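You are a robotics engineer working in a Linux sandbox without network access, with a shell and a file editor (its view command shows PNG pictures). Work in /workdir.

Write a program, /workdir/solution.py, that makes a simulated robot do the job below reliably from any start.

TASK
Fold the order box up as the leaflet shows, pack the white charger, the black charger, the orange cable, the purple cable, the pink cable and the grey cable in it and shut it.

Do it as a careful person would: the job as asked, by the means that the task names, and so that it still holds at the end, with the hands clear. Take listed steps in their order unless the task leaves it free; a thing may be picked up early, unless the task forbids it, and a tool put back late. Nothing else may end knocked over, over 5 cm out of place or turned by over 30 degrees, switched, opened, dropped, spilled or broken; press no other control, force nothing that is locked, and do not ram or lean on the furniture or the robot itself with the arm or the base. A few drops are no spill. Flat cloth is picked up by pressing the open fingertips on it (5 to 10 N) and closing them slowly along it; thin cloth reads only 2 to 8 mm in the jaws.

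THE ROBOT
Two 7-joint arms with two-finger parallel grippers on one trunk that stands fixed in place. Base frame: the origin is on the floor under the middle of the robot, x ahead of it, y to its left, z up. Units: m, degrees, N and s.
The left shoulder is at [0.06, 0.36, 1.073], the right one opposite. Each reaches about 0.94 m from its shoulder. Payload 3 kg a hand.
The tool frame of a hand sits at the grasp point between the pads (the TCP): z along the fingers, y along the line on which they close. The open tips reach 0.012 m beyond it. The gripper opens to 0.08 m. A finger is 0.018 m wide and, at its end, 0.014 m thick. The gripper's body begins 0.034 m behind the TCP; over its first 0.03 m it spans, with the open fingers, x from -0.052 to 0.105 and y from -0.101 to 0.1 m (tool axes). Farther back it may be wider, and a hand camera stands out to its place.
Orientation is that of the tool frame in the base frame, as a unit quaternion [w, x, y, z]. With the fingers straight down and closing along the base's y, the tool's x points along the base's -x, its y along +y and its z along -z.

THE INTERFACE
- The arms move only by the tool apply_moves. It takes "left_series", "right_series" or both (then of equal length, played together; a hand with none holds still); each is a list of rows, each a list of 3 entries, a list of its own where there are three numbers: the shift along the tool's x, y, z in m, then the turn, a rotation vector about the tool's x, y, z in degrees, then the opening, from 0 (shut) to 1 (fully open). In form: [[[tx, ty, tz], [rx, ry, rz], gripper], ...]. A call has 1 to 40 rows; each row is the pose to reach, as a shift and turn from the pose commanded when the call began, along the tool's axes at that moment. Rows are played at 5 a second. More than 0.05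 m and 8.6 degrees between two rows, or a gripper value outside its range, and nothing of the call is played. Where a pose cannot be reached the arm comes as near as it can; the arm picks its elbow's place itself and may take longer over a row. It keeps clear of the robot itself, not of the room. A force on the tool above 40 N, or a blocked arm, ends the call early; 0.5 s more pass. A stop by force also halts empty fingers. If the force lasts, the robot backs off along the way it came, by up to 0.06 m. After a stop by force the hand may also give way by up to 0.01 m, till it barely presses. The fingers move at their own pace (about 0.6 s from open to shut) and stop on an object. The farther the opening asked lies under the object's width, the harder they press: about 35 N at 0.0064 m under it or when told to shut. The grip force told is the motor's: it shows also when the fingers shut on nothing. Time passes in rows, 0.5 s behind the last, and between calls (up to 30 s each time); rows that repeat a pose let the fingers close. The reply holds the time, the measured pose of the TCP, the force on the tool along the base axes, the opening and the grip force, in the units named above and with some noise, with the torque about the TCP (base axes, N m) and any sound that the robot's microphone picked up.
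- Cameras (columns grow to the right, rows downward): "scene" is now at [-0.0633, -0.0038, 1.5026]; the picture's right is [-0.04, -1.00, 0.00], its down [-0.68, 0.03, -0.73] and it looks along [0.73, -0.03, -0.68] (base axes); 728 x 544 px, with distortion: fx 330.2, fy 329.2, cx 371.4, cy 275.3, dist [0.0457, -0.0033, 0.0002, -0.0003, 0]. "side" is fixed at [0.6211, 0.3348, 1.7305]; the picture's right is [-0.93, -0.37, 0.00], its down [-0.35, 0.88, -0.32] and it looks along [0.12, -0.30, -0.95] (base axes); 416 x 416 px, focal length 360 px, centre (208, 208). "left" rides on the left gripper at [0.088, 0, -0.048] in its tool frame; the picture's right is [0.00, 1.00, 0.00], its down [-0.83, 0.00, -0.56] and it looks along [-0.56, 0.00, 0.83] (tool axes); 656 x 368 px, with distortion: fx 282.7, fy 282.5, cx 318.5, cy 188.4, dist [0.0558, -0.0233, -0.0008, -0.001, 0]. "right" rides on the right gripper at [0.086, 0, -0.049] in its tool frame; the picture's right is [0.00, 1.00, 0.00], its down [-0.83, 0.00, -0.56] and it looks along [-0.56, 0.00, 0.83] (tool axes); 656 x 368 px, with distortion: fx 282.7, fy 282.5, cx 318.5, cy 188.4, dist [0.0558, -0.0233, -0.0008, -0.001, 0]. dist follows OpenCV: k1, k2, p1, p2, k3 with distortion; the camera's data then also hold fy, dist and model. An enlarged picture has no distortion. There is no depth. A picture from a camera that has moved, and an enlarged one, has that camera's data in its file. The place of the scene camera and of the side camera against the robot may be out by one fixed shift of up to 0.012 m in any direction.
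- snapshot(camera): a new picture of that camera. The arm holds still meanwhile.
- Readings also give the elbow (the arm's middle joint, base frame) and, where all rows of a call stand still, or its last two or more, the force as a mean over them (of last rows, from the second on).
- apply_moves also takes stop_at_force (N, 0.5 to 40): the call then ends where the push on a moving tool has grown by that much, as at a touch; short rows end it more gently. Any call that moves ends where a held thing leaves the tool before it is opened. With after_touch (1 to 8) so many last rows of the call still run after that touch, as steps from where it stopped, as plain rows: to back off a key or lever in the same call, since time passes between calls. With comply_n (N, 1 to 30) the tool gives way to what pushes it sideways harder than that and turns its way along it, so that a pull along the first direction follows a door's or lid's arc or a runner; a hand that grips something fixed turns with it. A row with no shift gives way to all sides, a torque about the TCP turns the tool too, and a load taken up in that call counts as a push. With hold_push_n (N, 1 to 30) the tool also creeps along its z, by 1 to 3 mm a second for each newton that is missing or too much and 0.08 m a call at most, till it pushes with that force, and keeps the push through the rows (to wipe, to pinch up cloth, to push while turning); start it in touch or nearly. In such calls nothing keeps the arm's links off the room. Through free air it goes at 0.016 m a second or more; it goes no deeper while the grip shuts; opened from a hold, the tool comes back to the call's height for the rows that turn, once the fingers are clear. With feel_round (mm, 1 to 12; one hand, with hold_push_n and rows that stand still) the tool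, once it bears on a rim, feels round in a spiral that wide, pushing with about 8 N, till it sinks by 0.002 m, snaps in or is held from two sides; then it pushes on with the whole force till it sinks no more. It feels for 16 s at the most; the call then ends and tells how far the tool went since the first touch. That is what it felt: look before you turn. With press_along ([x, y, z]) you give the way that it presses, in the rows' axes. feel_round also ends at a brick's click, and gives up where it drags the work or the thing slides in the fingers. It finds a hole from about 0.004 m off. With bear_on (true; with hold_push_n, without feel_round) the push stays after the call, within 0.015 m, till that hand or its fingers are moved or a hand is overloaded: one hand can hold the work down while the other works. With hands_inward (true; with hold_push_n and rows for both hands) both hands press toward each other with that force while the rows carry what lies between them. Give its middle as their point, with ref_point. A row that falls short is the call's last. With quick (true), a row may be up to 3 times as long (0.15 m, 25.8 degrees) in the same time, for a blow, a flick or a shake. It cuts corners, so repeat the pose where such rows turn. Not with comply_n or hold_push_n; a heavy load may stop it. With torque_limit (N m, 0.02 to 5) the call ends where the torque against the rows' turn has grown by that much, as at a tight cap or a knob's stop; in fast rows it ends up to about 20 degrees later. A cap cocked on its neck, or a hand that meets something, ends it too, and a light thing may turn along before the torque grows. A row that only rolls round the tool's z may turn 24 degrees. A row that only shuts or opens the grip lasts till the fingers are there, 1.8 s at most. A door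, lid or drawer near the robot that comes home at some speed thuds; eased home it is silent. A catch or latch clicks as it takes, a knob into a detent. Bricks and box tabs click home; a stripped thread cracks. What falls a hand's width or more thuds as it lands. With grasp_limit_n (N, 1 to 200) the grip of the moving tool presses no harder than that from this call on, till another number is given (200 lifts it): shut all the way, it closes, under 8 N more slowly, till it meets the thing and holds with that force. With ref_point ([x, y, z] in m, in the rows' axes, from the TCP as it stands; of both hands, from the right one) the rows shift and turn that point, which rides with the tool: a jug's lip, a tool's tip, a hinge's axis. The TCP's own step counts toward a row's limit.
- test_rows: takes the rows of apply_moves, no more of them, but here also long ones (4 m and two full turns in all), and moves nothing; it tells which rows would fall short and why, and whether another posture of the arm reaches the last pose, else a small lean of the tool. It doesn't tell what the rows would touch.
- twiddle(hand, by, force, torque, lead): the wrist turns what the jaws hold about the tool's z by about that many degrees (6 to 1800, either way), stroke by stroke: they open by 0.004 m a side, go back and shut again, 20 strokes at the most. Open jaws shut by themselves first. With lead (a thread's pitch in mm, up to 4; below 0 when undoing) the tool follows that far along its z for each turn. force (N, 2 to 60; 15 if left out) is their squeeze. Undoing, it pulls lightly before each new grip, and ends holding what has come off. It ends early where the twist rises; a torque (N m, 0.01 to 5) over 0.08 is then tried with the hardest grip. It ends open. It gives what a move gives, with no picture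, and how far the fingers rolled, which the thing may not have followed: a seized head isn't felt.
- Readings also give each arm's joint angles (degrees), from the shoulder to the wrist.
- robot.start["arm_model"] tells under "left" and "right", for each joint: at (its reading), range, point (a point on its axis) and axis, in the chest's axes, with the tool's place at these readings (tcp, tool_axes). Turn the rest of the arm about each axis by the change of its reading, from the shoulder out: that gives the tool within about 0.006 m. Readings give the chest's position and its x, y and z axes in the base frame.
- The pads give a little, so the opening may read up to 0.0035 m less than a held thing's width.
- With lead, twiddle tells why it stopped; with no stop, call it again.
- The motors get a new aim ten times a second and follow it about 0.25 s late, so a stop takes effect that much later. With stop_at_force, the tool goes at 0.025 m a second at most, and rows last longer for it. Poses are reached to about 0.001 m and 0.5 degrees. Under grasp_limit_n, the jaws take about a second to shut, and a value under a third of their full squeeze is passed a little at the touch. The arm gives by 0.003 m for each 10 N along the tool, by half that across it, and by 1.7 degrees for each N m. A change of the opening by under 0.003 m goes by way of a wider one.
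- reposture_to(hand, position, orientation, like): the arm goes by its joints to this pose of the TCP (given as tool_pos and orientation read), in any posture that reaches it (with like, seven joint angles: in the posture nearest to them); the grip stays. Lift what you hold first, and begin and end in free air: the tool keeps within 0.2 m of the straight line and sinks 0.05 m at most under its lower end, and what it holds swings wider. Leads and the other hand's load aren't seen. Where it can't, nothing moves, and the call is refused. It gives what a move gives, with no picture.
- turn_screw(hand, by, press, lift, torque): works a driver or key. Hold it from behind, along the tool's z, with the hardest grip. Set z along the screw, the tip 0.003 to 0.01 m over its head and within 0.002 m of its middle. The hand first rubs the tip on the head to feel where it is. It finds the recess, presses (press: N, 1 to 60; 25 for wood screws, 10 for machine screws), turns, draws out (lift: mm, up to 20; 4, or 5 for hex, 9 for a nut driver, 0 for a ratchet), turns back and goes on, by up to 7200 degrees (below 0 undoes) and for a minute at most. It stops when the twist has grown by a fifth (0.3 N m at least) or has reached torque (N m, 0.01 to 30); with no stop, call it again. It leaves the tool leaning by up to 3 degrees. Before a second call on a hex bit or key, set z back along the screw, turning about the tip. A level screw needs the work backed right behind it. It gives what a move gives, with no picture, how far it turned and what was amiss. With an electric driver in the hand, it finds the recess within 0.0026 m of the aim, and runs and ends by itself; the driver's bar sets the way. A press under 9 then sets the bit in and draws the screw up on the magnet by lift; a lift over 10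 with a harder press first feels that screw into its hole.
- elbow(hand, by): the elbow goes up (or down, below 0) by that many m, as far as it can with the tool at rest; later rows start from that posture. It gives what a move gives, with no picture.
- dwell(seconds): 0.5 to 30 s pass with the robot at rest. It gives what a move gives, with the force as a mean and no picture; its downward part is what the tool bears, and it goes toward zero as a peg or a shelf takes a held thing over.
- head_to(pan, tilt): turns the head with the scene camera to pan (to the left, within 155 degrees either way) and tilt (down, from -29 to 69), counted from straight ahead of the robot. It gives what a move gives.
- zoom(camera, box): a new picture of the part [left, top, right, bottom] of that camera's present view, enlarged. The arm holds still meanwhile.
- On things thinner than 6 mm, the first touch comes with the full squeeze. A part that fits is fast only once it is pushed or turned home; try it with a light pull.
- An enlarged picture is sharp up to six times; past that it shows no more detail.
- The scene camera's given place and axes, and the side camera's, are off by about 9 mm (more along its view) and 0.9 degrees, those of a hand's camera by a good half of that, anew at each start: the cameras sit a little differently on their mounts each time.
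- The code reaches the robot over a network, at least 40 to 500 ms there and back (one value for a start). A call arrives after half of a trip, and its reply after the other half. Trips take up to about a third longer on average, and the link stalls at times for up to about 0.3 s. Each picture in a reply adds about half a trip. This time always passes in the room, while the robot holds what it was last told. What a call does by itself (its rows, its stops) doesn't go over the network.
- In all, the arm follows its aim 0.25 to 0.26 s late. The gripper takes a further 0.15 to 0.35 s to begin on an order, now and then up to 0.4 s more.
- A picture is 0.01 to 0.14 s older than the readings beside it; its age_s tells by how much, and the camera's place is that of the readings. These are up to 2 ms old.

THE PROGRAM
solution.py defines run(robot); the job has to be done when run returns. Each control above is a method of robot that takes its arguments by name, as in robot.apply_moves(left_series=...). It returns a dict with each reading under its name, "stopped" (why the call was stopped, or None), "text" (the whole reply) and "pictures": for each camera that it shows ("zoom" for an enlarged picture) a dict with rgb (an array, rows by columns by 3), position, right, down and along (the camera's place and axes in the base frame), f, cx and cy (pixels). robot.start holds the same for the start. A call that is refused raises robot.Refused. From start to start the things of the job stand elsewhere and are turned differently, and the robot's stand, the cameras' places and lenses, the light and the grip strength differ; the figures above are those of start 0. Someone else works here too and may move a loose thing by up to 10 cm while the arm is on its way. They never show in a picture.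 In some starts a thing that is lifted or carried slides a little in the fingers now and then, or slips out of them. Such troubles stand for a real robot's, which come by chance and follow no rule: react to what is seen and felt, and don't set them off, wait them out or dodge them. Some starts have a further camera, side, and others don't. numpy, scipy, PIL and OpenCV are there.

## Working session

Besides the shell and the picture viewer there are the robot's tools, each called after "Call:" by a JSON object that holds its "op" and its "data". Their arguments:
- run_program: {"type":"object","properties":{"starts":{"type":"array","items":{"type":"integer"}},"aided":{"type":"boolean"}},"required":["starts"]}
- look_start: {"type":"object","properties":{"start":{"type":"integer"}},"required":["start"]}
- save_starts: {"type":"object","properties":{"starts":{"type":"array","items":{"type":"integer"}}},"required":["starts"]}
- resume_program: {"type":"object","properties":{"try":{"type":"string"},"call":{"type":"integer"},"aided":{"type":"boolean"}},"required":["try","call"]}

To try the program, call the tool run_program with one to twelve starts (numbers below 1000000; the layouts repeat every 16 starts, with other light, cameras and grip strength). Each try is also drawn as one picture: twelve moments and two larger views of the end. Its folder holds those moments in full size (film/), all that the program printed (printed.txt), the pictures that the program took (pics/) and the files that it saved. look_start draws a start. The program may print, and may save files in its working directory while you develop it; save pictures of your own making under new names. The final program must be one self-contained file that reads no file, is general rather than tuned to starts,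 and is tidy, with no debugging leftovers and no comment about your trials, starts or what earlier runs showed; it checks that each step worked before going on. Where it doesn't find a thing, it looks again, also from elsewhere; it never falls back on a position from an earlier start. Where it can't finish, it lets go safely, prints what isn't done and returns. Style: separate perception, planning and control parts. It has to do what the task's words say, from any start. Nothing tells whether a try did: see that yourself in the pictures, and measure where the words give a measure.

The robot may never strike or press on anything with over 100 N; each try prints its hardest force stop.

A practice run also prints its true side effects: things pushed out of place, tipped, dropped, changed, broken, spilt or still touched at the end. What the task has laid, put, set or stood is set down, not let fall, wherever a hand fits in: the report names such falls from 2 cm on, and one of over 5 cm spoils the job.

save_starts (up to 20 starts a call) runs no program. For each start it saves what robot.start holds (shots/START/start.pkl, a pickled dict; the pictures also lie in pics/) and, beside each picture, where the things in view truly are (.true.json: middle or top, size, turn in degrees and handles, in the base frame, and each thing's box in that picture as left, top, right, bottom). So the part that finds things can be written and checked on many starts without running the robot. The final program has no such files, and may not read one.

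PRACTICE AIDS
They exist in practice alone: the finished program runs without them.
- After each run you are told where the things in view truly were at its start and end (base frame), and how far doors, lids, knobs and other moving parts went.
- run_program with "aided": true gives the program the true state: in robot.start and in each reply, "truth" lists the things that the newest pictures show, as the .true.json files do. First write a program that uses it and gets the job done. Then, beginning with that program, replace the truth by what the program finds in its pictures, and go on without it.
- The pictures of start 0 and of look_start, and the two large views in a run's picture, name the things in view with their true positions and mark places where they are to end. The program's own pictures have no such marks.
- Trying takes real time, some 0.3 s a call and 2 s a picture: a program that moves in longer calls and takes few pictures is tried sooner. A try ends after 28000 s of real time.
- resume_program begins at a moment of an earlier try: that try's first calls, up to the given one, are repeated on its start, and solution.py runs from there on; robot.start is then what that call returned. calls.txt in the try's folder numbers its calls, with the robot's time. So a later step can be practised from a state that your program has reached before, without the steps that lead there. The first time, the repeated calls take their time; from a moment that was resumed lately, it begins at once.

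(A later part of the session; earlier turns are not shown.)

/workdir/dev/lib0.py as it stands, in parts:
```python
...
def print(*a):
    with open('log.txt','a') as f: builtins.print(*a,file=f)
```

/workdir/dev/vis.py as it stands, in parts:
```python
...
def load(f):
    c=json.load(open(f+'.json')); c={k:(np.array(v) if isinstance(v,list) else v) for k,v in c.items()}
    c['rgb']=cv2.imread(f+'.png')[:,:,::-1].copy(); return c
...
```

Call:
{"op": "run_program", "data": {"starts": [0,1,2,3,4,5,6,7], "aided": true}}

```text
start 0: the program ran to its end; ended at 37 s after 25 calls; force stops 0; side effects: none; picture: runs/043_start0/film.png
truly, at the start (base frame, m): order box middle [0.697, 0.087, 0.741], turned 17.0 degrees; white charger middle [0.812, -0.158, 0.752], turned -73.0 degrees; order box inside top [0.697, 0.089, 0.743], turned 17.0 degrees; black charger middle [0.664, -0.298, 0.752], turned -172.0 degrees; orange cable middle [0.587, -0.272, 0.749], turned -72.0 degrees; purple cable middle [0.751, -0.308, 0.749], turned 64.0 degrees; pink cable middle [0.883, -0.32, 0.749], turned 123.0 degrees; grey cable middle [0.719, -0.163, 0.749], turned -174.0 degrees; order box left back ear middle [0.553, 0.16, 0.741], turned to 0.0 degrees (shut 90.0, open 0.0); order box left side middle [0.586, 0.054, 0.741], turned to 0.0 degrees (shut 90.0, open 0.0); order box back wall middle [0.665, 0.194, 0.741], turned to -0.0 degrees (shut 90.0, open 0.0); order box left lid wing middle [0.531, 0.268, 0.741], turned to 0.0 degrees (shut 90.0, open 0.0); order box left front ear middle [0.618, -0.054, 0.741], turned to -0.0 degrees (shut 90.0, open 0.0); order box lid middle [0.634, 0.296, 0.741], turned to 0.0 degrees (shut 90.0, open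 0.0); order box front wall middle [0.73, -0.02, 0.741], turned to -0.0 degrees (shut 90.0, open 0.0); order box wall top middle [0.738, -0.047, 0.741], turned to -0.0 degrees (shut 90.0, open 0.0)
truly, at the end (base frame, m): order box middle [0.697, 0.087, 0.741], turned 17.0 degrees; white charger middle [0.812, -0.158, 0.752], turned -73.0 degrees; order box inside top [0.697, 0.089, 0.743], turned 17.0 degrees; black charger middle [0.664, -0.298, 0.752], turned -172.0 degrees; orange cable middle [0.587, -0.272, 0.749], turned -72.0 degrees; purple cable middle [0.751, -0.308, 0.749], turned 64.0 degrees; pink cable middle [0.883, -0.32, 0.749], turned 123.0 degrees; grey cable middle [0.719, -0.163, 0.749], turned -174.0 degrees; order box inner wall middle [0.746, -0.073, 0.741], turned to -0.0 degrees (shut 90.0, open 0.0); order box wall top middle [0.738, -0.047, 0.741], turned to -0.0 degrees (shut 90.0, open 0.0); order box left front ear middle [0.618, -0.054, 0.741], turned to -0.0 degrees (shut 90.0, open 0.0); order box front wall middle [0.73, -0.02, 0.741], turned to -0.0 degrees (shut 90.0, open 0.0); order box right front ear middle [0.841, 0.014, 0.741], turned to -0.0 degrees (shut 90.0, open 0.0); order box left side middle [0.586, 0.054, 0.741], turned to 0.0 degrees (shut 90.0, open 0.0); order box right side middle [0.809, 0.121, 0.741], turned to 0.0 degrees (shut 90.0, open 0.0); order box left back ear middle [0.553, 0.16, 0.741], turned to 0.0 degrees (shut 90.0, open 0.0)
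truly, parts that move: order box left back ear turns from 90 (shut) to 0 (open) degrees: 0 at the start, 0 to 0 on the way, 0 at the end; order box left side turns from 90 (shut) to 0 (open) degrees: 0 at the start, 0 to 0 on the way, 0 at the end; order box back wall turns from 90 (shut) to 0 (open) degrees: -0 at the start, -0 to -0 on the way, -0 at the end; order box left lid wing turns from 90 (shut) to 0 (open) degrees: 0 at the start, 0 to 0 on the way, 0 at the end; order box left front ear turns from 90 (shut) to 0 (open) degrees: -0 at the start, -0 to -0 on the way, -0 at the end; order box lid turns from 90 (shut) to 0 (open) degrees: 0 at the start, 0 to 0 on the way, 0 at the end; order box front wall turns from 90 (shut) to 0 (open) degrees: -0 at the start, -0 to -0 on the way, -0 at the end; order box wall top turns from 90 (shut) to 0 (open) degrees: -0 at the start, -0 to -0 on the way, -0 at the end

start 1: the program ran to its end; ended at 37 s after 25 calls; force stops 0; side effects: none; picture: runs/043_start1/film.png
truly, at the start (base frame, m): order box middle [0.669, 0.149, 0.741], turned 2.0 degrees; white charger middle [0.869, 0.11, 0.752], turned 164.0 degrees; order box inside top [0.669, 0.15, 0.743], turned 2.0 degrees; black charger middle [0.734, -0.145, 0.752], turned -77.0 degrees; orange cable middle [0.653, -0.133, 0.749], turned -156.0 degrees; purple cable middle [0.727, -0.284, 0.749], turned -46.0 degrees; pink cable middle [0.868, -0.15, 0.749], turned 40.0 degrees; grey cable middle [0.833, -0.068, 0.749], turned -165.0 degrees; order box left back ear middle [0.548, 0.255, 0.741], turned to 0.0 degrees (shut 90.0, open 0.0); order box left side middle [0.553, 0.144, 0.741], turned to 0.0 degrees (shut 90.0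, open 0.0); order box back wall middle [0.665, 0.26, 0.741], turned to -0.0 degrees (shut 90.0, open 0.0); order box left lid wing middle [0.554, 0.365, 0.741], turned to 0.0 degrees (shut 90.0, open 0.0); order box lid middle [0.66, 0.367, 0.741], turned to 0.0 degrees (shut 90.0, open 0.0); order box left front ear middle [0.558, 0.031, 0.741], turned to -0.0 degrees (shut 90.0, open 0.0); order box right back ear middle [0.781, 0.265, 0.741], turned to 0.0 degrees (shut 90.0, open 0.0); order box front wall middle [0.674, 0.037, 0.741], turned to -0.0 degrees (shut 90.0, open 0.0)
truly, at the end (base frame, m): order box middle [0.669, 0.149, 0.741], turned 2.0 degrees; white charger middle [0.869, 0.11, 0.752], turned 164.0 degrees; order box inside top [0.669, 0.15, 0.743], turned 2.0 degrees; black charger middle [0.734, -0.145, 0.752], turned -77.0 degrees; orange cable middle [0.653, -0.133, 0.749], turned -156.0 degrees; purple cable middle [0.727, -0.284, 0.749], turned -46.0 degrees; pink cable middle [0.868, -0.15, 0.749], turned 40.0 degrees; grey cable middle [0.833, -0.068, 0.749], turned -165.0 degrees; order box inner wall middle [0.676, -0.019, 0.741], turned to -0.0 degrees (shut 90.0, open 0.0); order box wall top middle [0.675, 0.008, 0.741], turned to -0.0 degrees (shut 90.0, open 0.0); order box right front ear middle [0.79, 0.041, 0.741], turned to -0.0 degrees (shut 90.0, open 0.0); order box front wall middle [0.674, 0.037, 0.741], turned to -0.0 degrees (shut 90.0, open 0.0); order box left front ear middle [0.558, 0.031, 0.741], turned to -0.0 degrees (shut 90.0, open 0.0); order box right side middle [0.786, 0.153, 0.741], turned to 0.0 degrees (shut 90.0, open 0.0); order box left side middle [0.553, 0.144, 0.741], turned to 0.0 degrees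 (shut 90.0, open 0.0); order box right back ear middle [0.781, 0.265, 0.741], turned to 0.0 degrees (shut 90.0, open 0.0)
truly, parts that move: order box left back ear turns from 90 (shut) to 0 (open) degrees: 0 at the start, 0 to 0 on the way, 0 at the end; order box left side turns from 90 (shut) to 0 (open) degrees: 0 at the start, 0 to 0 on the way, 0 at the end; order box back wall turns from 90 (shut) to 0 (open) degrees: -0 at the start, -0 to -0 on the way, -0 at the end; order box left lid wing turns from 90 (shut) to 0 (open) degrees: 0 at the start, 0 to 0 on the way, 0 at the end; order box lid turns from 90 (shut) to 0 (open) degrees: 0 at the start, 0 to 0 on the way, 0 at the end; order box left front ear turns from 90 (shut) to 0 (open) degrees: -0 at the start, -0 to -0 on the way, -0 at the end; order box right back ear turns from 90 (shut) to 0 (open) degrees: 0 at the start, 0 to 0 on the way, 0 at the end; order box front wall turns from 90 (shut) to 0 (open) degrees: -0 at the start, -0 to -0 on the way, -0 at the end

start 2: the program ran to its end; ended at 39 s after 25 calls; force stops 0; side effects: none; picture: runs/043_start2/film.png
truly, at the start (base frame, m): order box middle [0.726, 0.013, 0.741], turned 8.0 degrees; white charger middle [0.91, -0.201, 0.752], turned -64.0 degrees; order box inside top [0.725, 0.014, 0.743], turned 8.0 degrees; black charger middle [0.62, -0.296, 0.752], turned -2.0 degrees; orange cable middle [0.661, -0.453, 0.749], turned -118.0 degrees; purple cable middle [0.867, -0.306, 0.749], turned -79.0 degrees; pink cable middle [0.776, -0.293, 0.749], turned 168.0 degrees; grey cable middle [0.639, -0.378, 0.749], turned 163.0 degrees; order box left back ear middle [0.595, 0.106, 0.741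], turned to 0.0 degrees (shut 90.0, open 0.0); order box left side middle [0.61, -0.004, 0.741], turned to 0.0 degrees (shut 90.0, open 0.0); order box left lid wing middle [0.589, 0.217, 0.741], turned to 0.0 degrees (shut 90.0, open 0.0); order box left front ear middle [0.626, -0.115, 0.741], turned to -0.0 degrees (shut 90.0, open 0.0); order box back wall middle [0.71, 0.123, 0.741], turned to -0.0 degrees (shut 90.0, open 0.0); order box lid middle [0.695, 0.229, 0.741], turned to 0.0 degrees (shut 90.0, open 0.0); order box inner wall middle [0.75, -0.154, 0.741], turned to -0.0 degrees (shut 90.0, open 0.0); order box front wall middle [0.742, -0.098, 0.741], turned to -0.0 degrees (shut 90.0, open 0.0)
truly, at the end (base frame, m): order box middle [0.726, 0.013, 0.741], turned 8.0 degrees; white charger middle [0.91, -0.201, 0.752], turned -64.0 degrees; order box inside top [0.725, 0.014, 0.743], turned 8.0 degrees; black charger middle [0.62, -0.296, 0.752], turned -2.0 degrees; orange cable middle [0.661, -0.453, 0.749], turned -118.0 degrees; purple cable middle [0.867, -0.306, 0.749], turned -79.0 degrees; pink cable middle [0.776, -0.293, 0.749], turned 168.0 degrees; grey cable middle [0.639, -0.378, 0.749], turned 163.0 degrees; order box left front ear middle [0.626, -0.115, 0.741], turned to -0.0 degrees (shut 90.0, open 0.0); order box inner wall middle [0.75, -0.154, 0.741], turned to -0.0 degrees (shut 90.0, open 0.0); order box wall top middle [0.746, -0.126, 0.741], turned to -0.0 degrees (shut 90.0, open 0.0); order box front wall middle [0.742, -0.098, 0.741], turned to -0.0 degrees (shut 90.0, open 0.0); order box left side middle [0.61, -0.004, 0.741], turned to 0.0 degrees (shut 90.0, open 0.0); small blue t-shirt middle [0.787, -0.718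, 0.762], its own corners (two of the hem, then the upper outer ends) [[0.736, -0.725, 0.745], [0.755, -0.716, 0.742], [0.825, -0.775, 0.741], [0.703, -0.64, 0.741]], the middle of its top edge [0.835, -0.674, 0.742], 23% lying open; bench brush middle [0.275, 0.925, 0.797], turned 0.0 degrees; order box right front ear middle [0.857, -0.082, 0.741], turned to -0.0 degrees (shut 90.0, open 0.0)
truly, parts that move: order box left back ear turns from 90 (shut) to 0 (open) degrees: 0 at the start, 0 to 0 on the way, 0 at the end; order box left side turns from 90 (shut) to 0 (open) degrees: 0 at the start, 0 to 0 on the way, 0 at the end; order box left lid wing turns from 90 (shut) to 0 (open) degrees: 0 at the start, 0 to 0 on the way, 0 at the end; order box left front ear turns from 90 (shut) to 0 (open) degrees: -0 at the start, -0 to -0 on the way, -0 at the end; order box back wall turns from 90 (shut) to 0 (open) degrees: -0 at the start, -0 to -0 on the way, -0 at the end; order box lid turns from 90 (shut) to 0 (open) degrees: 0 at the start, 0 to 0 on the way, 0 at the end; order box inner wall turns from 90 (shut) to 0 (open) degrees: -0 at the start, -0 to -0 on the way, -0 at the end; order box front wall turns from 90 (shut) to 0 (open) degrees: -0 at the start, -0 to -0 on the way, -0 at the end

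start 3: the program ran to its end; ended at 40 s after 25 calls; force stops 0; side effects: none; picture: runs/043_start3/film.png
truly, at the start (base frame, m): order box middle [0.667, 0.199, 0.741], turned 15.0 degrees; white charger middle [0.649, -0.103, 0.752], turned 89.0 degrees; order box inside top [0.667, 0.201, 0.743], turned 15.0 degrees; black charger middle [0.734, -0.161, 0.752], turned -172.0 degrees; orange cable middle [0.575, -0.068, 0.749], turned 19.0 degrees; purple cable middle [0.64, -0.221, 0.749], turned -27.0 degrees; pink cable middle [0.874, -0.061, 0.749], turned -123.0 degrees; grey cable middle [0.856, -0.151, 0.749], turned -60.0 degrees; order box left side middle [0.554, 0.169, 0.741], turned to 0.0 degrees (shut 90.0, open 0.0); order box left back ear middle [0.526, 0.277, 0.741], turned to 0.0 degrees (shut 90.0, open 0.0); order box back wall middle [0.639, 0.307, 0.741], turned to -0.0 degrees (shut 90.0, open 0.0); order box left front ear middle [0.583, 0.061, 0.741], turned to -0.0 degrees (shut 90.0, open 0.0); order box front wall middle [0.695, 0.091, 0.741], turned to -0.0 degrees (shut 90.0, open 0.0); order box wall top middle [0.703, 0.063, 0.741], turned to -0.0 degrees (shut 90.0, open 0.0); order box right side middle [0.78, 0.228, 0.741], turned to 0.0 degrees (shut 90.0, open 0.0); order box inner wall middle [0.71, 0.036, 0.741], turned to -0.0 degrees (shut 90.0, open 0.0)
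truly, at the end (base frame, m): order box middle [0.667, 0.199, 0.741], turned 15.0 degrees; white charger middle [0.649, -0.103, 0.752], turned 89.0 degrees; order box inside top [0.667, 0.201, 0.743], turned 15.0 degrees; black charger middle [0.734, -0.161, 0.752], turned -172.0 degrees; orange cable middle [0.575, -0.068, 0.749], turned 19.0 degrees; purple cable middle [0.64, -0.221, 0.749], turned -27.0 degrees; pink cable middle [0.874, -0.061, 0.749], turned -123.0 degrees; grey cable middle [0.856, -0.151, 0.749], turned -60.0 degrees; order box inner wall middle [0.71, 0.036, 0.741], turned to -0.0 degrees (shut 90.0, open 0.0); order box wall top middle [0.703, 0.063, 0.741], turned to -0.0 degrees (shut 90.0, open 0.0); order box front wall middle [0.695, 0.091, 0.741], turned to -0.0 degrees (shut 90.0, open 0.0); order box right front ear middle [0.808, 0.12, 0.741], turned to -0.0 degrees (shut 90.0, open 0.0); order box left front ear middle [0.583, 0.061, 0.741], turned to -0.0 degrees (shut 90.0, open 0.0); order box right side middle [0.78, 0.228, 0.741], turned to 0.0 degrees (shut 90.0, open 0.0); small blue t-shirt middle [0.787, -0.568, 0.762], its own corners (two of the hem, then the upper outer ends) [[0.736, -0.575, 0.745], [0.755, -0.566, 0.742], [0.825, -0.625, 0.741], [0.703, -0.49, 0.741]], the middle of its top edge [0.835, -0.524, 0.742], 23% lying open; order box lid flap middle [0.586, 0.509, 0.741], turned to 0.0 degrees (shut 90.0, open 0.0)
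truly, parts that move: order box left side turns from 90 (shut) to 0 (open) degrees: 0 at the start, 0 to 0 on the way, 0 at the end; order box left back ear turns from 90 (shut) to 0 (open) degrees: 0 at the start, 0 to 0 on the way, 0 at the end; order box back wall turns from 90 (shut) to 0 (open) degrees: -0 at the start, -0 to -0 on the way, -0 at the end; order box left front ear turns from 90 (shut) to 0 (open) degrees: -0 at the start, -0 to -0 on the way, -0 at the end; order box front wall turns from 90 (shut) to 0 (open) degrees: -0 at the start, -0 to -0 on the way, -0 at the end; order box wall top turns from 90 (shut) to 0 (open) degrees: -0 at the start, -0 to -0 on the way, -0 at the end; order box right side turns from 90 (shut) to 0 (open) degrees: 0 at the start, 0 to 0 on the way, 0 at the end; order box inner wall turns from 90 (shut) to 0 (open) degrees: -0 at the start, -0 to -0 on the way, -0 at the end

start 4: the program ran to its end; ended at 34 s after 25 calls; force stops 0; side effects: none; picture: runs/043_start4/film.png
truly, at the start (base frame, m): order box middle [0.72, 0.254, 0.741], turned 3.0 degrees; white charger middle [0.635, -0.139, 0.752], turned 113.0 degrees; order box inside top [0.72, 0.255, 0.743], turned 3.0 degrees; black charger middle [0.625, -0.252, 0.752], turned -76.0 degrees; orange cable middle [0.765, 0.004, 0.749], turned -164.0 degrees; purple cable middle [0.829, -0.16, 0.749], turned -136.0 degrees; pink cable middle [0.707, -0.265, 0.749], turned 157.0 degrees; grey cable middle [0.6, -0.055, 0.749], turned 114.0 degrees; order box left side middle [0.603, 0.248, 0.741], turned to 0.0 degrees (shut 90.0, open 0.0); order box left front ear middle [0.608, 0.136, 0.741], turned to -0.0 degrees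 (shut 90.0, open 0.0); order box left back ear middle [0.598, 0.359, 0.741], turned to 0.0 degrees (shut 90.0, open 0.0); order box front wall middle [0.725, 0.142, 0.741], turned to -0.0 degrees (shut 90.0, open 0.0); order box wall top middle [0.726, 0.113, 0.741], turned to -0.0 degrees (shut 90.0, open 0.0); order box inner wall middle [0.727, 0.086, 0.741], turned to -0.0 degrees (shut 90.0, open 0.0); order box back wall middle [0.715, 0.365, 0.741], turned to -0.0 degrees (shut 90.0, open 0.0); order box left lid wing middle [0.604, 0.47, 0.741], turned to 0.0 degrees (shut 90.0, open 0.0)
truly, at the end (base frame, m): order box middle [0.72, 0.254, 0.741], turned 3.0 degrees; white charger middle [0.635, -0.139, 0.752], turned 113.0 degrees; order box inside top [0.72, 0.255, 0.743], turned 3.0 degrees; black charger middle [0.625, -0.252, 0.752], turned -76.0 degrees; orange cable middle [0.765, 0.004, 0.749], turned -164.0 degrees; purple cable middle [0.829, -0.16, 0.749], turned -136.0 degrees; pink cable middle [0.707, -0.265, 0.749], turned 157.0 degrees; grey cable middle [0.6, -0.055, 0.749], turned 114.0 degrees; order box left front ear middle [0.608, 0.136, 0.741], turned to -0.0 degrees (shut 90.0, open 0.0); order box inner wall middle [0.727, 0.086, 0.741], turned to -0.0 degrees (shut 90.0, open 0.0); order box wall top middle [0.726, 0.113, 0.741], turned to -0.0 degrees (shut 90.0, open 0.0); order box front wall middle [0.725, 0.142, 0.741], turned to -0.0 degrees (shut 90.0, open 0.0); order box left side middle [0.603, 0.248, 0.741], turned to 0.0 degrees (shut 90.0, open 0.0); order box right front ear middle [0.841, 0.146, 0.741], turned to -0.0 degrees (shut 90.0, open 0.0); order box right side middle [0.836, 0.259, 0.741], turned to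 0.0 degrees (shut 90.0, open 0.0); order box left back ear middle [0.598, 0.359, 0.741], turned to 0.0 degrees (shut 90.0, open 0.0)
truly, parts that move: order box left side turns from 90 (shut) to 0 (open) degrees: 0 at the start, 0 to 0 on the way, 0 at the end; order box left front ear turns from 90 (shut) to 0 (open) degrees: -0 at the start, -0 to -0 on the way, -0 at the end; order box left back ear turns from 90 (shut) to 0 (open) degrees: 0 at the start, 0 to 0 on the way, 0 at the end; order box front wall turns from 90 (shut) to 0 (open) degrees: -0 at the start, -0 to -0 on the way, -0 at the end; order box wall top turns from 90 (shut) to 0 (open) degrees: -0 at the start, -0 to -0 on the way, -0 at the end; order box inner wall turns from 90 (shut) to 0 (open) degrees: -0 at the start, -0 to -0 on the way, -0 at the end; order box back wall turns from 90 (shut) to 0 (open) degrees: -0 at the start, -0 to -0 on the way, -0 at the end; order box left lid wing turns from 90 (shut) to 0 (open) degrees: 0 at the start, 0 to 0 on the way, 0 at the end

start 5: the program ran to its end; ended at 40 s after 25 calls; force stops 0; side effects: none; picture: runs/043_start5/film.png
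truly, at the start (base frame, m): order box middle [0.711, 0.138, 0.741], turned 10.0 degrees; white charger middle [0.789, -0.126, 0.752], turned 116.0 degrees; order box inside top [0.711, 0.14, 0.743], turned 10.0 degrees; black charger middle [0.889, -0.17, 0.752], turned 133.0 degrees; orange cable middle [0.663, -0.181, 0.749], turned 133.0 degrees; purple cable middle [0.722, -0.305, 0.749], turned -42.0 degrees; pink cable middle [0.644, -0.074, 0.749], turned -25.0 degrees; grey cable middle [0.588, -0.163, 0.749], turned 80.0 degrees; order box left side middle [0.596, 0.118, 0.741], turned to 0.0 degrees (shut 90.0, open 0.0); order box left back ear middle [0.576, 0.227, 0.741], turned to 0.0 degrees (shut 90.0, open 0.0); order box left front ear middle [0.616, 0.007, 0.741], turned to -0.0 degrees (shut 90.0, open 0.0); order box left lid wing middle [0.566, 0.337, 0.741], turned to 0.0 degrees (shut 90.0, open 0.0); order box back wall middle [0.691, 0.248, 0.741], turned to -0.0 degrees (shut 90.0, open 0.0); order box front wall middle [0.731, 0.028, 0.741], turned to -0.0 degrees (shut 90.0, open 0.0); order box wall top middle [0.736, 0.001, 0.741], turned to -0.0 degrees (shut 90.0, open 0.0); order box lid middle [0.672, 0.353, 0.741], turned to 0.0 degrees (shut 90.0, open 0.0)
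truly, at the end (base frame, m): order box middle [0.711, 0.138, 0.741], turned 10.0 degrees; white charger middle [0.789, -0.126, 0.752], turned 116.0 degrees; order box inside top [0.711, 0.14, 0.743], turned 10.0 degrees; black charger middle [0.889, -0.17, 0.752], turned 133.0 degrees; orange cable middle [0.663, -0.181, 0.749], turned 133.0 degrees; purple cable middle [0.722, -0.305, 0.749], turned -42.0 degrees; pink cable middle [0.644, -0.074, 0.749], turned -25.0 degrees; grey cable middle [0.588, -0.163, 0.749], turned 80.0 degrees; order box left front ear middle [0.616, 0.007, 0.741], turned to -0.0 degrees (shut 90.0, open 0.0); order box inner wall middle [0.741, -0.027, 0.741], turned to -0.0 degrees (shut 90.0, open 0.0); order box wall top middle [0.736, 0.001, 0.741], turned to -0.0 degrees (shut 90.0, open 0.0); order box front wall middle [0.731, 0.028, 0.741], turned to -0.0 degrees (shut 90.0, open 0.0); order box left side middle [0.596, 0.118, 0.741], turned to 0.0 degrees (shut 90.0, open 0.0); order box right front ear middle [0.846, 0.049, 0.741], turned to -0.0 degrees (shut 90.0, open 0.0); order box left back ear middle [0.576, 0.227, 0.741], turned to 0.0 degrees (shut 90.0, open 0.0); order box right side middle [0.826, 0.159, 0.741], turned to 0.0 degrees (shut 90.0, open 0.0)
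truly, parts that move: order box left side turns from 90 (shut) to 0 (open) degrees: 0 at the start, 0 to 0 on the way, 0 at the end; order box left back ear turns from 90 (shut) to 0 (open) degrees: 0 at the start, 0 to 0 on the way, 0 at the end; order box left front ear turns from 90 (shut) to 0 (open) degrees: -0 at the start, -0 to -0 on the way, -0 at the end; order box left lid wing turns from 90 (shut) to 0 (open) degrees: 0 at the start, 0 to 0 on the way, 0 at the end; order box back wall turns from 90 (shut) to 0 (open) degrees: -0 at the start, -0 to -0 on the way, -0 at the end; order box front wall turns from 90 (shut) to 0 (open) degrees: -0 at the start, -0 to -0 on the way, -0 at the end; order box wall top turns from 90 (shut) to 0 (open) degrees: -0 at the start, -0 to -0 on the way, -0 at the end; order box lid turns from 90 (shut) to 0 (open) degrees: 0 at the start, 0 to 0 on the way, 0 at the end

start 6: the program ran to its end; ended at 38 s after 25 calls; force stops 0; side effects: none; picture: runs/043_start6/film.png
truly, at the start (base frame, m): order box middle [0.689, 0.225, 0.741], turned 32.0 degrees; white charger middle [0.772, -0.1, 0.752], turned 76.0 degrees; order box inside top [0.688, 0.227, 0.743], turned 32.0 degrees; black charger middle [0.606, -0.207, 0.752], turned 35.0 degrees; orange cable middle [0.592, -0.018, 0.749], turned -131.0 degrees; purple cable middle [0.728, -0.208, 0.749], turned 46.0 degrees; pink cable middle [0.698, -0.019, 0.749], turned 5.0 degrees; grey cable middle [0.897, -0.146, 0.749], turned -89.0 degrees; order box left side middle [0.59, 0.164, 0.741], turned to 0.0 degrees (shut 90.0, open 0.0); order box left back ear middle [0.531, 0.259, 0.741], turned to 0.0 degrees (shut 90.0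, open 0.0); order box back wall middle [0.63, 0.321, 0.741], turned to -0.0 degrees (shut 90.0, open 0.0); order box left front ear middle [0.649, 0.069, 0.741], turned to -0.0 degrees (shut 90.0, open 0.0); order box left lid wing middle [0.482, 0.358, 0.741], turned to 0.0 degrees (shut 90.0, open 0.0); order box front wall middle [0.748, 0.13, 0.741], turned to -0.0 degrees (shut 90.0, open 0.0); order box lid middle [0.574, 0.411, 0.741], turned to -0.0 degrees (shut 90.0, open 0.0); order box wall top middle [0.763, 0.106, 0.741], turned to -0.0 degrees (shut 90.0, open 0.0)
truly, at the end (base frame, m): order box middle [0.689, 0.225, 0.741], turned 32.0 degrees; white charger middle [0.772, -0.1, 0.752], turned 76.0 degrees; order box inside top [0.688, 0.227, 0.743], turned 32.0 degrees; black charger middle [0.606, -0.207, 0.752], turned 35.0 degrees; orange cable middle [0.592, -0.018, 0.749], turned -131.0 degrees; purple cable middle [0.728, -0.208, 0.749], turned 46.0 degrees; pink cable middle [0.698, -0.019, 0.749], turned 5.0 degrees; grey cable middle [0.897, -0.146, 0.749], turned -89.0 degrees; order box inner wall middle [0.777, 0.082, 0.741], turned to -0.0 degrees (shut 90.0, open 0.0); order box left front ear middle [0.649, 0.069, 0.741], turned to -0.0 degrees (shut 90.0, open 0.0); order box wall top middle [0.763, 0.106, 0.741], turned to -0.0 degrees (shut 90.0, open 0.0); order box front wall middle [0.748, 0.13, 0.741], turned to -0.0 degrees (shut 90.0, open 0.0); order box right front ear middle [0.847, 0.191, 0.741], turned to -0.0 degrees (shut 90.0, open 0.0); order box lid flap middle [0.521, 0.498, 0.741], turned to 0.0 degrees (shut 90.0, open 0.0); order box left side middle [0.59, 0.164, 0.741], turned to 0.0 degrees (shut 90.0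, open 0.0); small blue t-shirt middle [0.787, -0.568, 0.762], its own corners (two of the hem, then the upper outer ends) [[0.736, -0.575, 0.745], [0.755, -0.566, 0.742], [0.825, -0.625, 0.741], [0.703, -0.49, 0.741]], the middle of its top edge [0.835, -0.524, 0.742], 23% lying open
truly, parts that move: order box left side turns from 90 (shut) to 0 (open) degrees: 0 at the start, 0 to 0 on the way, 0 at the end; order box left back ear turns from 90 (shut) to 0 (open) degrees: 0 at the start, 0 to 0 on the way, 0 at the end; order box back wall turns from 90 (shut) to 0 (open) degrees: -0 at the start, -0 to -0 on the way, -0 at the end; order box left front ear turns from 90 (shut) to 0 (open) degrees: -0 at the start, -0 to -0 on the way, -0 at the end; order box left lid wing turns from 90 (shut) to 0 (open) degrees: 0 at the start, 0 to 0 on the way, 0 at the end; order box front wall turns from 90 (shut) to 0 (open) degrees: -0 at the start, -0 to -0 on the way, -0 at the end; order box lid turns from 90 (shut) to 0 (open) degrees: -0 at the start, -0 to -0 on the way, -0 at the end; order box wall top turns from 90 (shut) to 0 (open) degrees: -0 at the start, -0 to -0 on the way, -0 at the end

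start 7: the program ran to its end; ended at 37 s after 25 calls; force stops 0; side effects: none; picture: runs/043_start7/film.png
truly, at the start (base frame, m): order box middle [0.724, 0.103, 0.741], turned -4.0 degrees; white charger middle [0.82, -0.169, 0.752], turned -121.0 degrees; order box inside top [0.724, 0.105, 0.743], turned -4.0 degrees; black charger middle [0.598, -0.127, 0.752], turned 66.0 degrees; orange cable middle [0.76, -0.253, 0.749], turned -125.0 degrees; purple cable middle [0.902, -0.278, 0.749], turned 115.0 degrees; pink cable middle [0.703, -0.159, 0.749], turned -160.0 degrees; grey cable middle [0.635, -0.227, 0.749], turned -28.0 degrees; order box left back ear middle [0.615, 0.221, 0.741], turned to 0.0 degrees (shut 90.0, open 0.0); order box left lid wing middle [0.632, 0.331, 0.741], turned to 0.0 degrees (shut 90.0, open 0.0); order box back wall middle [0.731, 0.214, 0.741], turned to -0.0 degrees (shut 90.0, open 0.0); order box lid middle [0.738, 0.321, 0.741], turned to 0.0 degrees (shut 90.0, open 0.0); order box left side middle [0.607, 0.11, 0.741], turned to 0.0 degrees (shut 90.0, open 0.0); order box right back ear middle [0.847, 0.206, 0.741], turned to 0.0 degrees (shut 90.0, open 0.0); order box lid flap middle [0.744, 0.422, 0.741], turned to 0.0 degrees (shut 90.0, open 0.0); order box right lid wing middle [0.844, 0.317, 0.741], turned to 0.0 degrees (shut 90.0, open 0.0)
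truly, at the end (base frame, m): order box middle [0.724, 0.103, 0.741], turned -4.0 degrees; white charger middle [0.82, -0.169, 0.752], turned -121.0 degrees; order box inside top [0.724, 0.105, 0.743], turned -4.0 degrees; black charger middle [0.598, -0.127, 0.752], turned 66.0 degrees; orange cable middle [0.76, -0.253, 0.749], turned -125.0 degrees; purple cable middle [0.902, -0.278, 0.749], turned 115.0 degrees; pink cable middle [0.703, -0.159, 0.749], turned -160.0 degrees; grey cable middle [0.635, -0.227, 0.749], turned -28.0 degrees; order box inner wall middle [0.713, -0.065, 0.741], turned to -0.0 degrees (shut 90.0, open 0.0); order box wall top middle [0.715, -0.037, 0.741], turned to -0.0 degrees (shut 90.0, open 0.0); order box left front ear middle [0.6, -0.002, 0.741], turned to -0.0 degrees (shut 90.0, open 0.0); order box front wall middle [0.717, -0.009, 0.741], turned to -0.0 degrees (shut 90.0, open 0.0); order box right front ear middle [0.833, -0.017, 0.741], turned to -0.0 degrees (shut 90.0, open 0.0); order box left side middle [0.607, 0.11, 0.741], turned to 0.0 degrees (shut 90.0, open 0.0); order box right side middle [0.84, 0.095, 0.741], turned to 0.0 degrees (shut 90.0, open 0.0)
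truly, parts that move: order box left back ear turns from 90 (shut) to 0 (open) degrees: 0 at the start, 0 to 0 on the way, 0 at the end; order box left lid wing turns from 90 (shut) to 0 (open) degrees: 0 at the start, 0 to 0 on the way, 0 at the end; order box back wall turns from 90 (shut) to 0 (open) degrees: -0 at the start, -0 to -0 on the way, -0 at the end; order box lid turns from 90 (shut) to 0 (open) degrees: 0 at the start, 0 to 0 on the way, 0 at the end; order box left side turns from 90 (shut) to 0 (open) degrees: 0 at the start, 0 to 0 on the way, 0 at the end; order box right back ear turns from 90 (shut) to 0 (open) degrees: 0 at the start, 0 to 0 on the way, 0 at the end; order box lid flap turns from 90 (shut) to 0 (open) degrees: 0 at the start, 0 to 0 on the way, 0 at the end; order box right lid wing turns from 90 (shut) to 0 (open) degrees: 0 at the start, 0 to 0 on the way, 0 at the end
```

```bash
cd /workdir; dev/lg | cut -c1-330; ls runs/043*
```

```text
1 t0 _run_code:88<_run_module_as_main:203 B724,103,-4  |scene
2 t4 _run_code:88<_run_module_as_main:203 B724,103,-4  | l:-431,490,314 F-1,0,0 g79.9 r:-342,-749,312 F0,-1,0 g79.8
3 t5 _run_code:88<_run_module_as_main:203 B724,103,-4  |
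4 t5 _run_code:88<_run_module_as_main:203 B724,103,-4  |scene
5 t5 _run_code:88<_run_module_as_main:203 B724,103,-4  |scene
6 t5 _run_code:88<_run_module_as_main:203 B724,103,-4  |scene
7 t9 _run_code:88<_run_module_as_main:203 B724,103,-4  | l:-58,60,212 F0,0,-1 g79.9
8 t9 _run_code:88<_run_module_as_main:203 B724,103,-4  |left
9 t12 _run_code:88<_run_module_as_main:203 B724,103,-4  | l:-41,117,213 F0,0,0 g79.9
10 t12 _run_code:88<_run_module_as_main:203 B724,103,-4  |left
11 t14 _run_code:88<_run_module_as_main:203 B724,103,-4  | l:16,132,212 F0,0,0 g79.9
12 t14 _run_code:88<_run_module_as_main:203 B724,103,-4  |left
13 t18 _run_code:88<_run_module_as_main:203 B724,103,-4  | l:-430,489,310 F0,0,1 g79.9
14 t23 _run_code:88<_run_module_as_main:203 B724,103,-4  | r:-58,-85,210 F-1,0,-1 g79.8
15 t23 _run_code:88<_run_module_as_main:203 B724,103,-4  |right
16 t25 _run_code:88<_run_module_as_main:203 B724,103,-4  | r:-35,-140,212 F0,0,0 g79.8
17 t25 _run_code:88<_run_module_as_main:203 B724,103,-4  |right
18 t28 _run_code:88<_run_module_as_main:203 B724,103,-4  | r:24,-146,212 F0,0,0 g79.8
19 t28 _run_code:88<_run_module_as_main:203 B724,103,-4  |right
20 t32 _run_code:88<_run_module_as_main:203 B724,103,-4  | r:-67,-308,292 F1,-1,0 g79.8
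21 t32 _run_code:88<_run_module_as_main:203 B724,103,-4  |right
22 t34 _run_code:88<_run_module_as_main:203 B724,103,-4  | r:81,-269,112 F0,0,-1 g79.8
23 t34 _run_code:88<_run_module_as_main:203 B724,103,-4  |right
24 t36 _run_code:88<_run_module_as_main:203 B724,103,-4  | r:-95,-338,112 F0,0,0 g79.8
25 t36 _run_code:88<_run_module_as_main:203 B724,103,-4  |right
{'name': 'box leaflet','centre': [1.043,0.07,0.873],'size': [0.42,0.193,0.265],'yaw': -72,'tilt': 0,'foot_top_z': [0.74,1.005]}
25 36.4 s snapshot
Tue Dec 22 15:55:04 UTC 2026
runs/043_start0:
calls.txt
film
film.png
log.txt
pics
printed.txt
solution.py
v001_scene.pkl
v004_scene.pkl
v005_scene.pkl
v006_scene.pkl
v008_left.pkl
v010_left.pkl
v012_left.pkl
v015_right.pkl
v017_right.pkl
v019_right.pkl
v021_right.pkl
v023_right.pkl
v025_right.pkl

runs/043_start1:
calls.txt
film
film.png
log.txt
pics
printed.txt
solution.py
v001_scene.pkl
v004_scene.pkl
v005_scene.pkl
v006_scene.pkl
v008_left.pkl
v010_left.pkl
v012_left.pkl
v015_right.pkl
v017_right.pkl
v019_right.pkl
v021_right.pkl
v023_right.pkl
v025_right.pkl

runs/043_start2:
calls.txt
film
film.png
log.txt
pics
printed.txt
solution.py
v001_scene.pkl
v004_scene.pkl
v005_scene.pkl
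v006_scene.pkl
v008_left.pkl
v010_left.pkl
v012_left.pkl
v015_right.pkl
v017_right.pkl
v019_right.pkl
v021_right.pkl
v023_right.pkl
v025_right.pkl

runs/043_start3:
calls.txt
film
film.png
log.txt
pics
printed.txt
solution.py
v001_scene.pkl
v004_scene.pkl
v005_scene.pkl
v006_scene.pkl
v008_left.pkl
v010_left.pkl
v012_left.pkl
v015_right.pkl
v017_right.pkl
v019_right.pkl
v021_right.pkl
v023_right.pkl
v025_right.pkl

runs/043_start4:
calls.txt
film
film.png
log.txt
pics
printed.txt
solution.py
v001_scene.pkl
v004_scene.pkl
v005_scene.pkl
v006_scene.pkl
v008_left.pkl
v010_left.pkl
v012_left.pkl
v015_right.pkl
v017_right.pkl
v019_right.pkl
v021_right.pkl
v023_right.pkl
v025_right.pkl

runs/043_start5:
calls.txt
film
film.png
log.txt
pics
printed.txt
solution.py
v001_scene.pkl
v004_scene.pkl
v005_scene.pkl
v006_scene.pkl
v008_left.pkl
v010_left.pkl
v012_left.pkl
v015_right.pkl
v017_right.pkl
v019_right.pkl
v021_right.pkl
v023_right.pkl
v025_right.pkl

runs/043_start6:
calls.txt
film
film.png
log.txt
pics
printed.txt
solution.py
v001_scene.pkl
v004_scene.pkl
v005_scene.pkl
v006_scene.pkl
v008_left.pkl
v010_left.pkl
v012_left.pkl
v015_right.pkl
v017_right.pkl
v019_right.pkl
v021_right.pkl
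v023_right.pkl
v025_right.pkl

runs/043_start7:
calls.txt
film
film.png
log.txt
pics
printed.txt
solution.py
v001_scene.pkl
v004_scene.pkl
v005_scene.pkl
v006_scene.pkl
v008_left.pkl
v010_left.pkl
v012_left.pkl
v015_right.pkl
v017_right.pkl
v019_right.pkl
v021_right.pkl
v023_right.pkl
v025_right.pkl
```

```bash
cd /workdir; cat > dev/vw.py <<'E'
import sys,pickle,cv2,numpy as np
out,cols,scale=sys.argv[1],int(sys.argv[2]),float(sys.argv[3]); ims=[]
for f in sys.argv[4:]:
    d=pickle.load(open(f,'rb')); im=cv2.imdecode(d['pic']['rgb'],1)[:,:,::-1].copy()
    im=cv2.resize(im,None,fx=scale,fy=scale,interpolation=cv2.INTER_AREA)
    cv2.putText(im,f.split('/')[-2][4:]+' '+f.split('/')[-1][:-4],(3,14),0,0.5,(0,255,255),1); ims.append(im)
rows=[]
W=max(i.shape[1] for i in ims)
for k in range(0,len(ims),cols):
    H=max(i.shape[0] for i in ims[k:k+cols]); r=np.zeros((H,W*cols,3),np.uint8)
    for j,i in enumerate(ims[k:k+cols]): r[:i.shape[0],j*W:j*W+i.shape[1]]=i
    rows.append(r)
cv2.imwrite(out,np.vstack(rows))
E
python dev/vw.py /tmp/a.png 3 0.9 runs/043_start5/v0{04,05,06,08,10,12,15,17,19,21,23,25}*.pkl; python -c "
import pickle
for f in ('v005_scene','v008_left'):
    d=pickle.load(open('runs/043_start5/'+f+'.pkl','rb')); print({k:v for k,v in d['pic'].items() if k!='rgb'})"; tail -qn1 runs/043*/log.txt
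```

```text
{'position': array([-0.0651, -0.    ,  1.4997]), 'right': array([ 3.e-04, -1.e+00,  0.e+00]), 'down': array([-7.059e-01, -2.000e-04, -7.083e-01]), 'along': array([ 7.083e-01,  2.000e-04, -7.059e-01]), 'f': 649.5, 'cx': 487.6, 'cy': 277.7, 'age_s': 0.041}
{'position': array([0.5549, 0.185 , 1.0014]), 'right': array([-0.1741,  0.9847,  0.001 ]), 'down': array([0.8154, 0.1435, 0.5608]), 'along': array([ 0.5521,  0.0984, -0.828 ]), 'f': 282.7, 'cx': 318.5, 'cy': 188.4, 'fy': 282.5, 'dist': array([ 0.0558, -0.0233, -0.0008, -0.001 ,  0.    ]), 'model': 'radial', 'age_s': 0.047}
{'name': 'box leaflet', 'centre': [1.067, 0.009, 0.873], 'size': [0.42, 0.193, 0.265], 'yaw': -105.0, 'tilt': 0, 'foot_top_z': [0.74, 1.005]}
None
{'name': 'box leaflet', 'centre': [0.982, 0.137, 0.873], 'size': [0.42, 0.193, 0.265], 'yaw': -87.0, 'tilt': 0, 'foot_top_z': [0.74, 1.005]}
None
{'name': 'box leaflet', 'centre': [0.983, 0.234, 0.873], 'size': [0.42, 0.193, 0.265], 'yaw': -88.0, 'tilt': 0, 'foot_top_z': [0.74, 1.005]}
None
None
{'name': 'box leaflet', 'centre': [1.043, 0.07, 0.873], 'size': [0.42, 0.193, 0.265], 'yaw': -72.0, 'tilt': 0, 'foot_top_z': [0.74, 1.005]}
```

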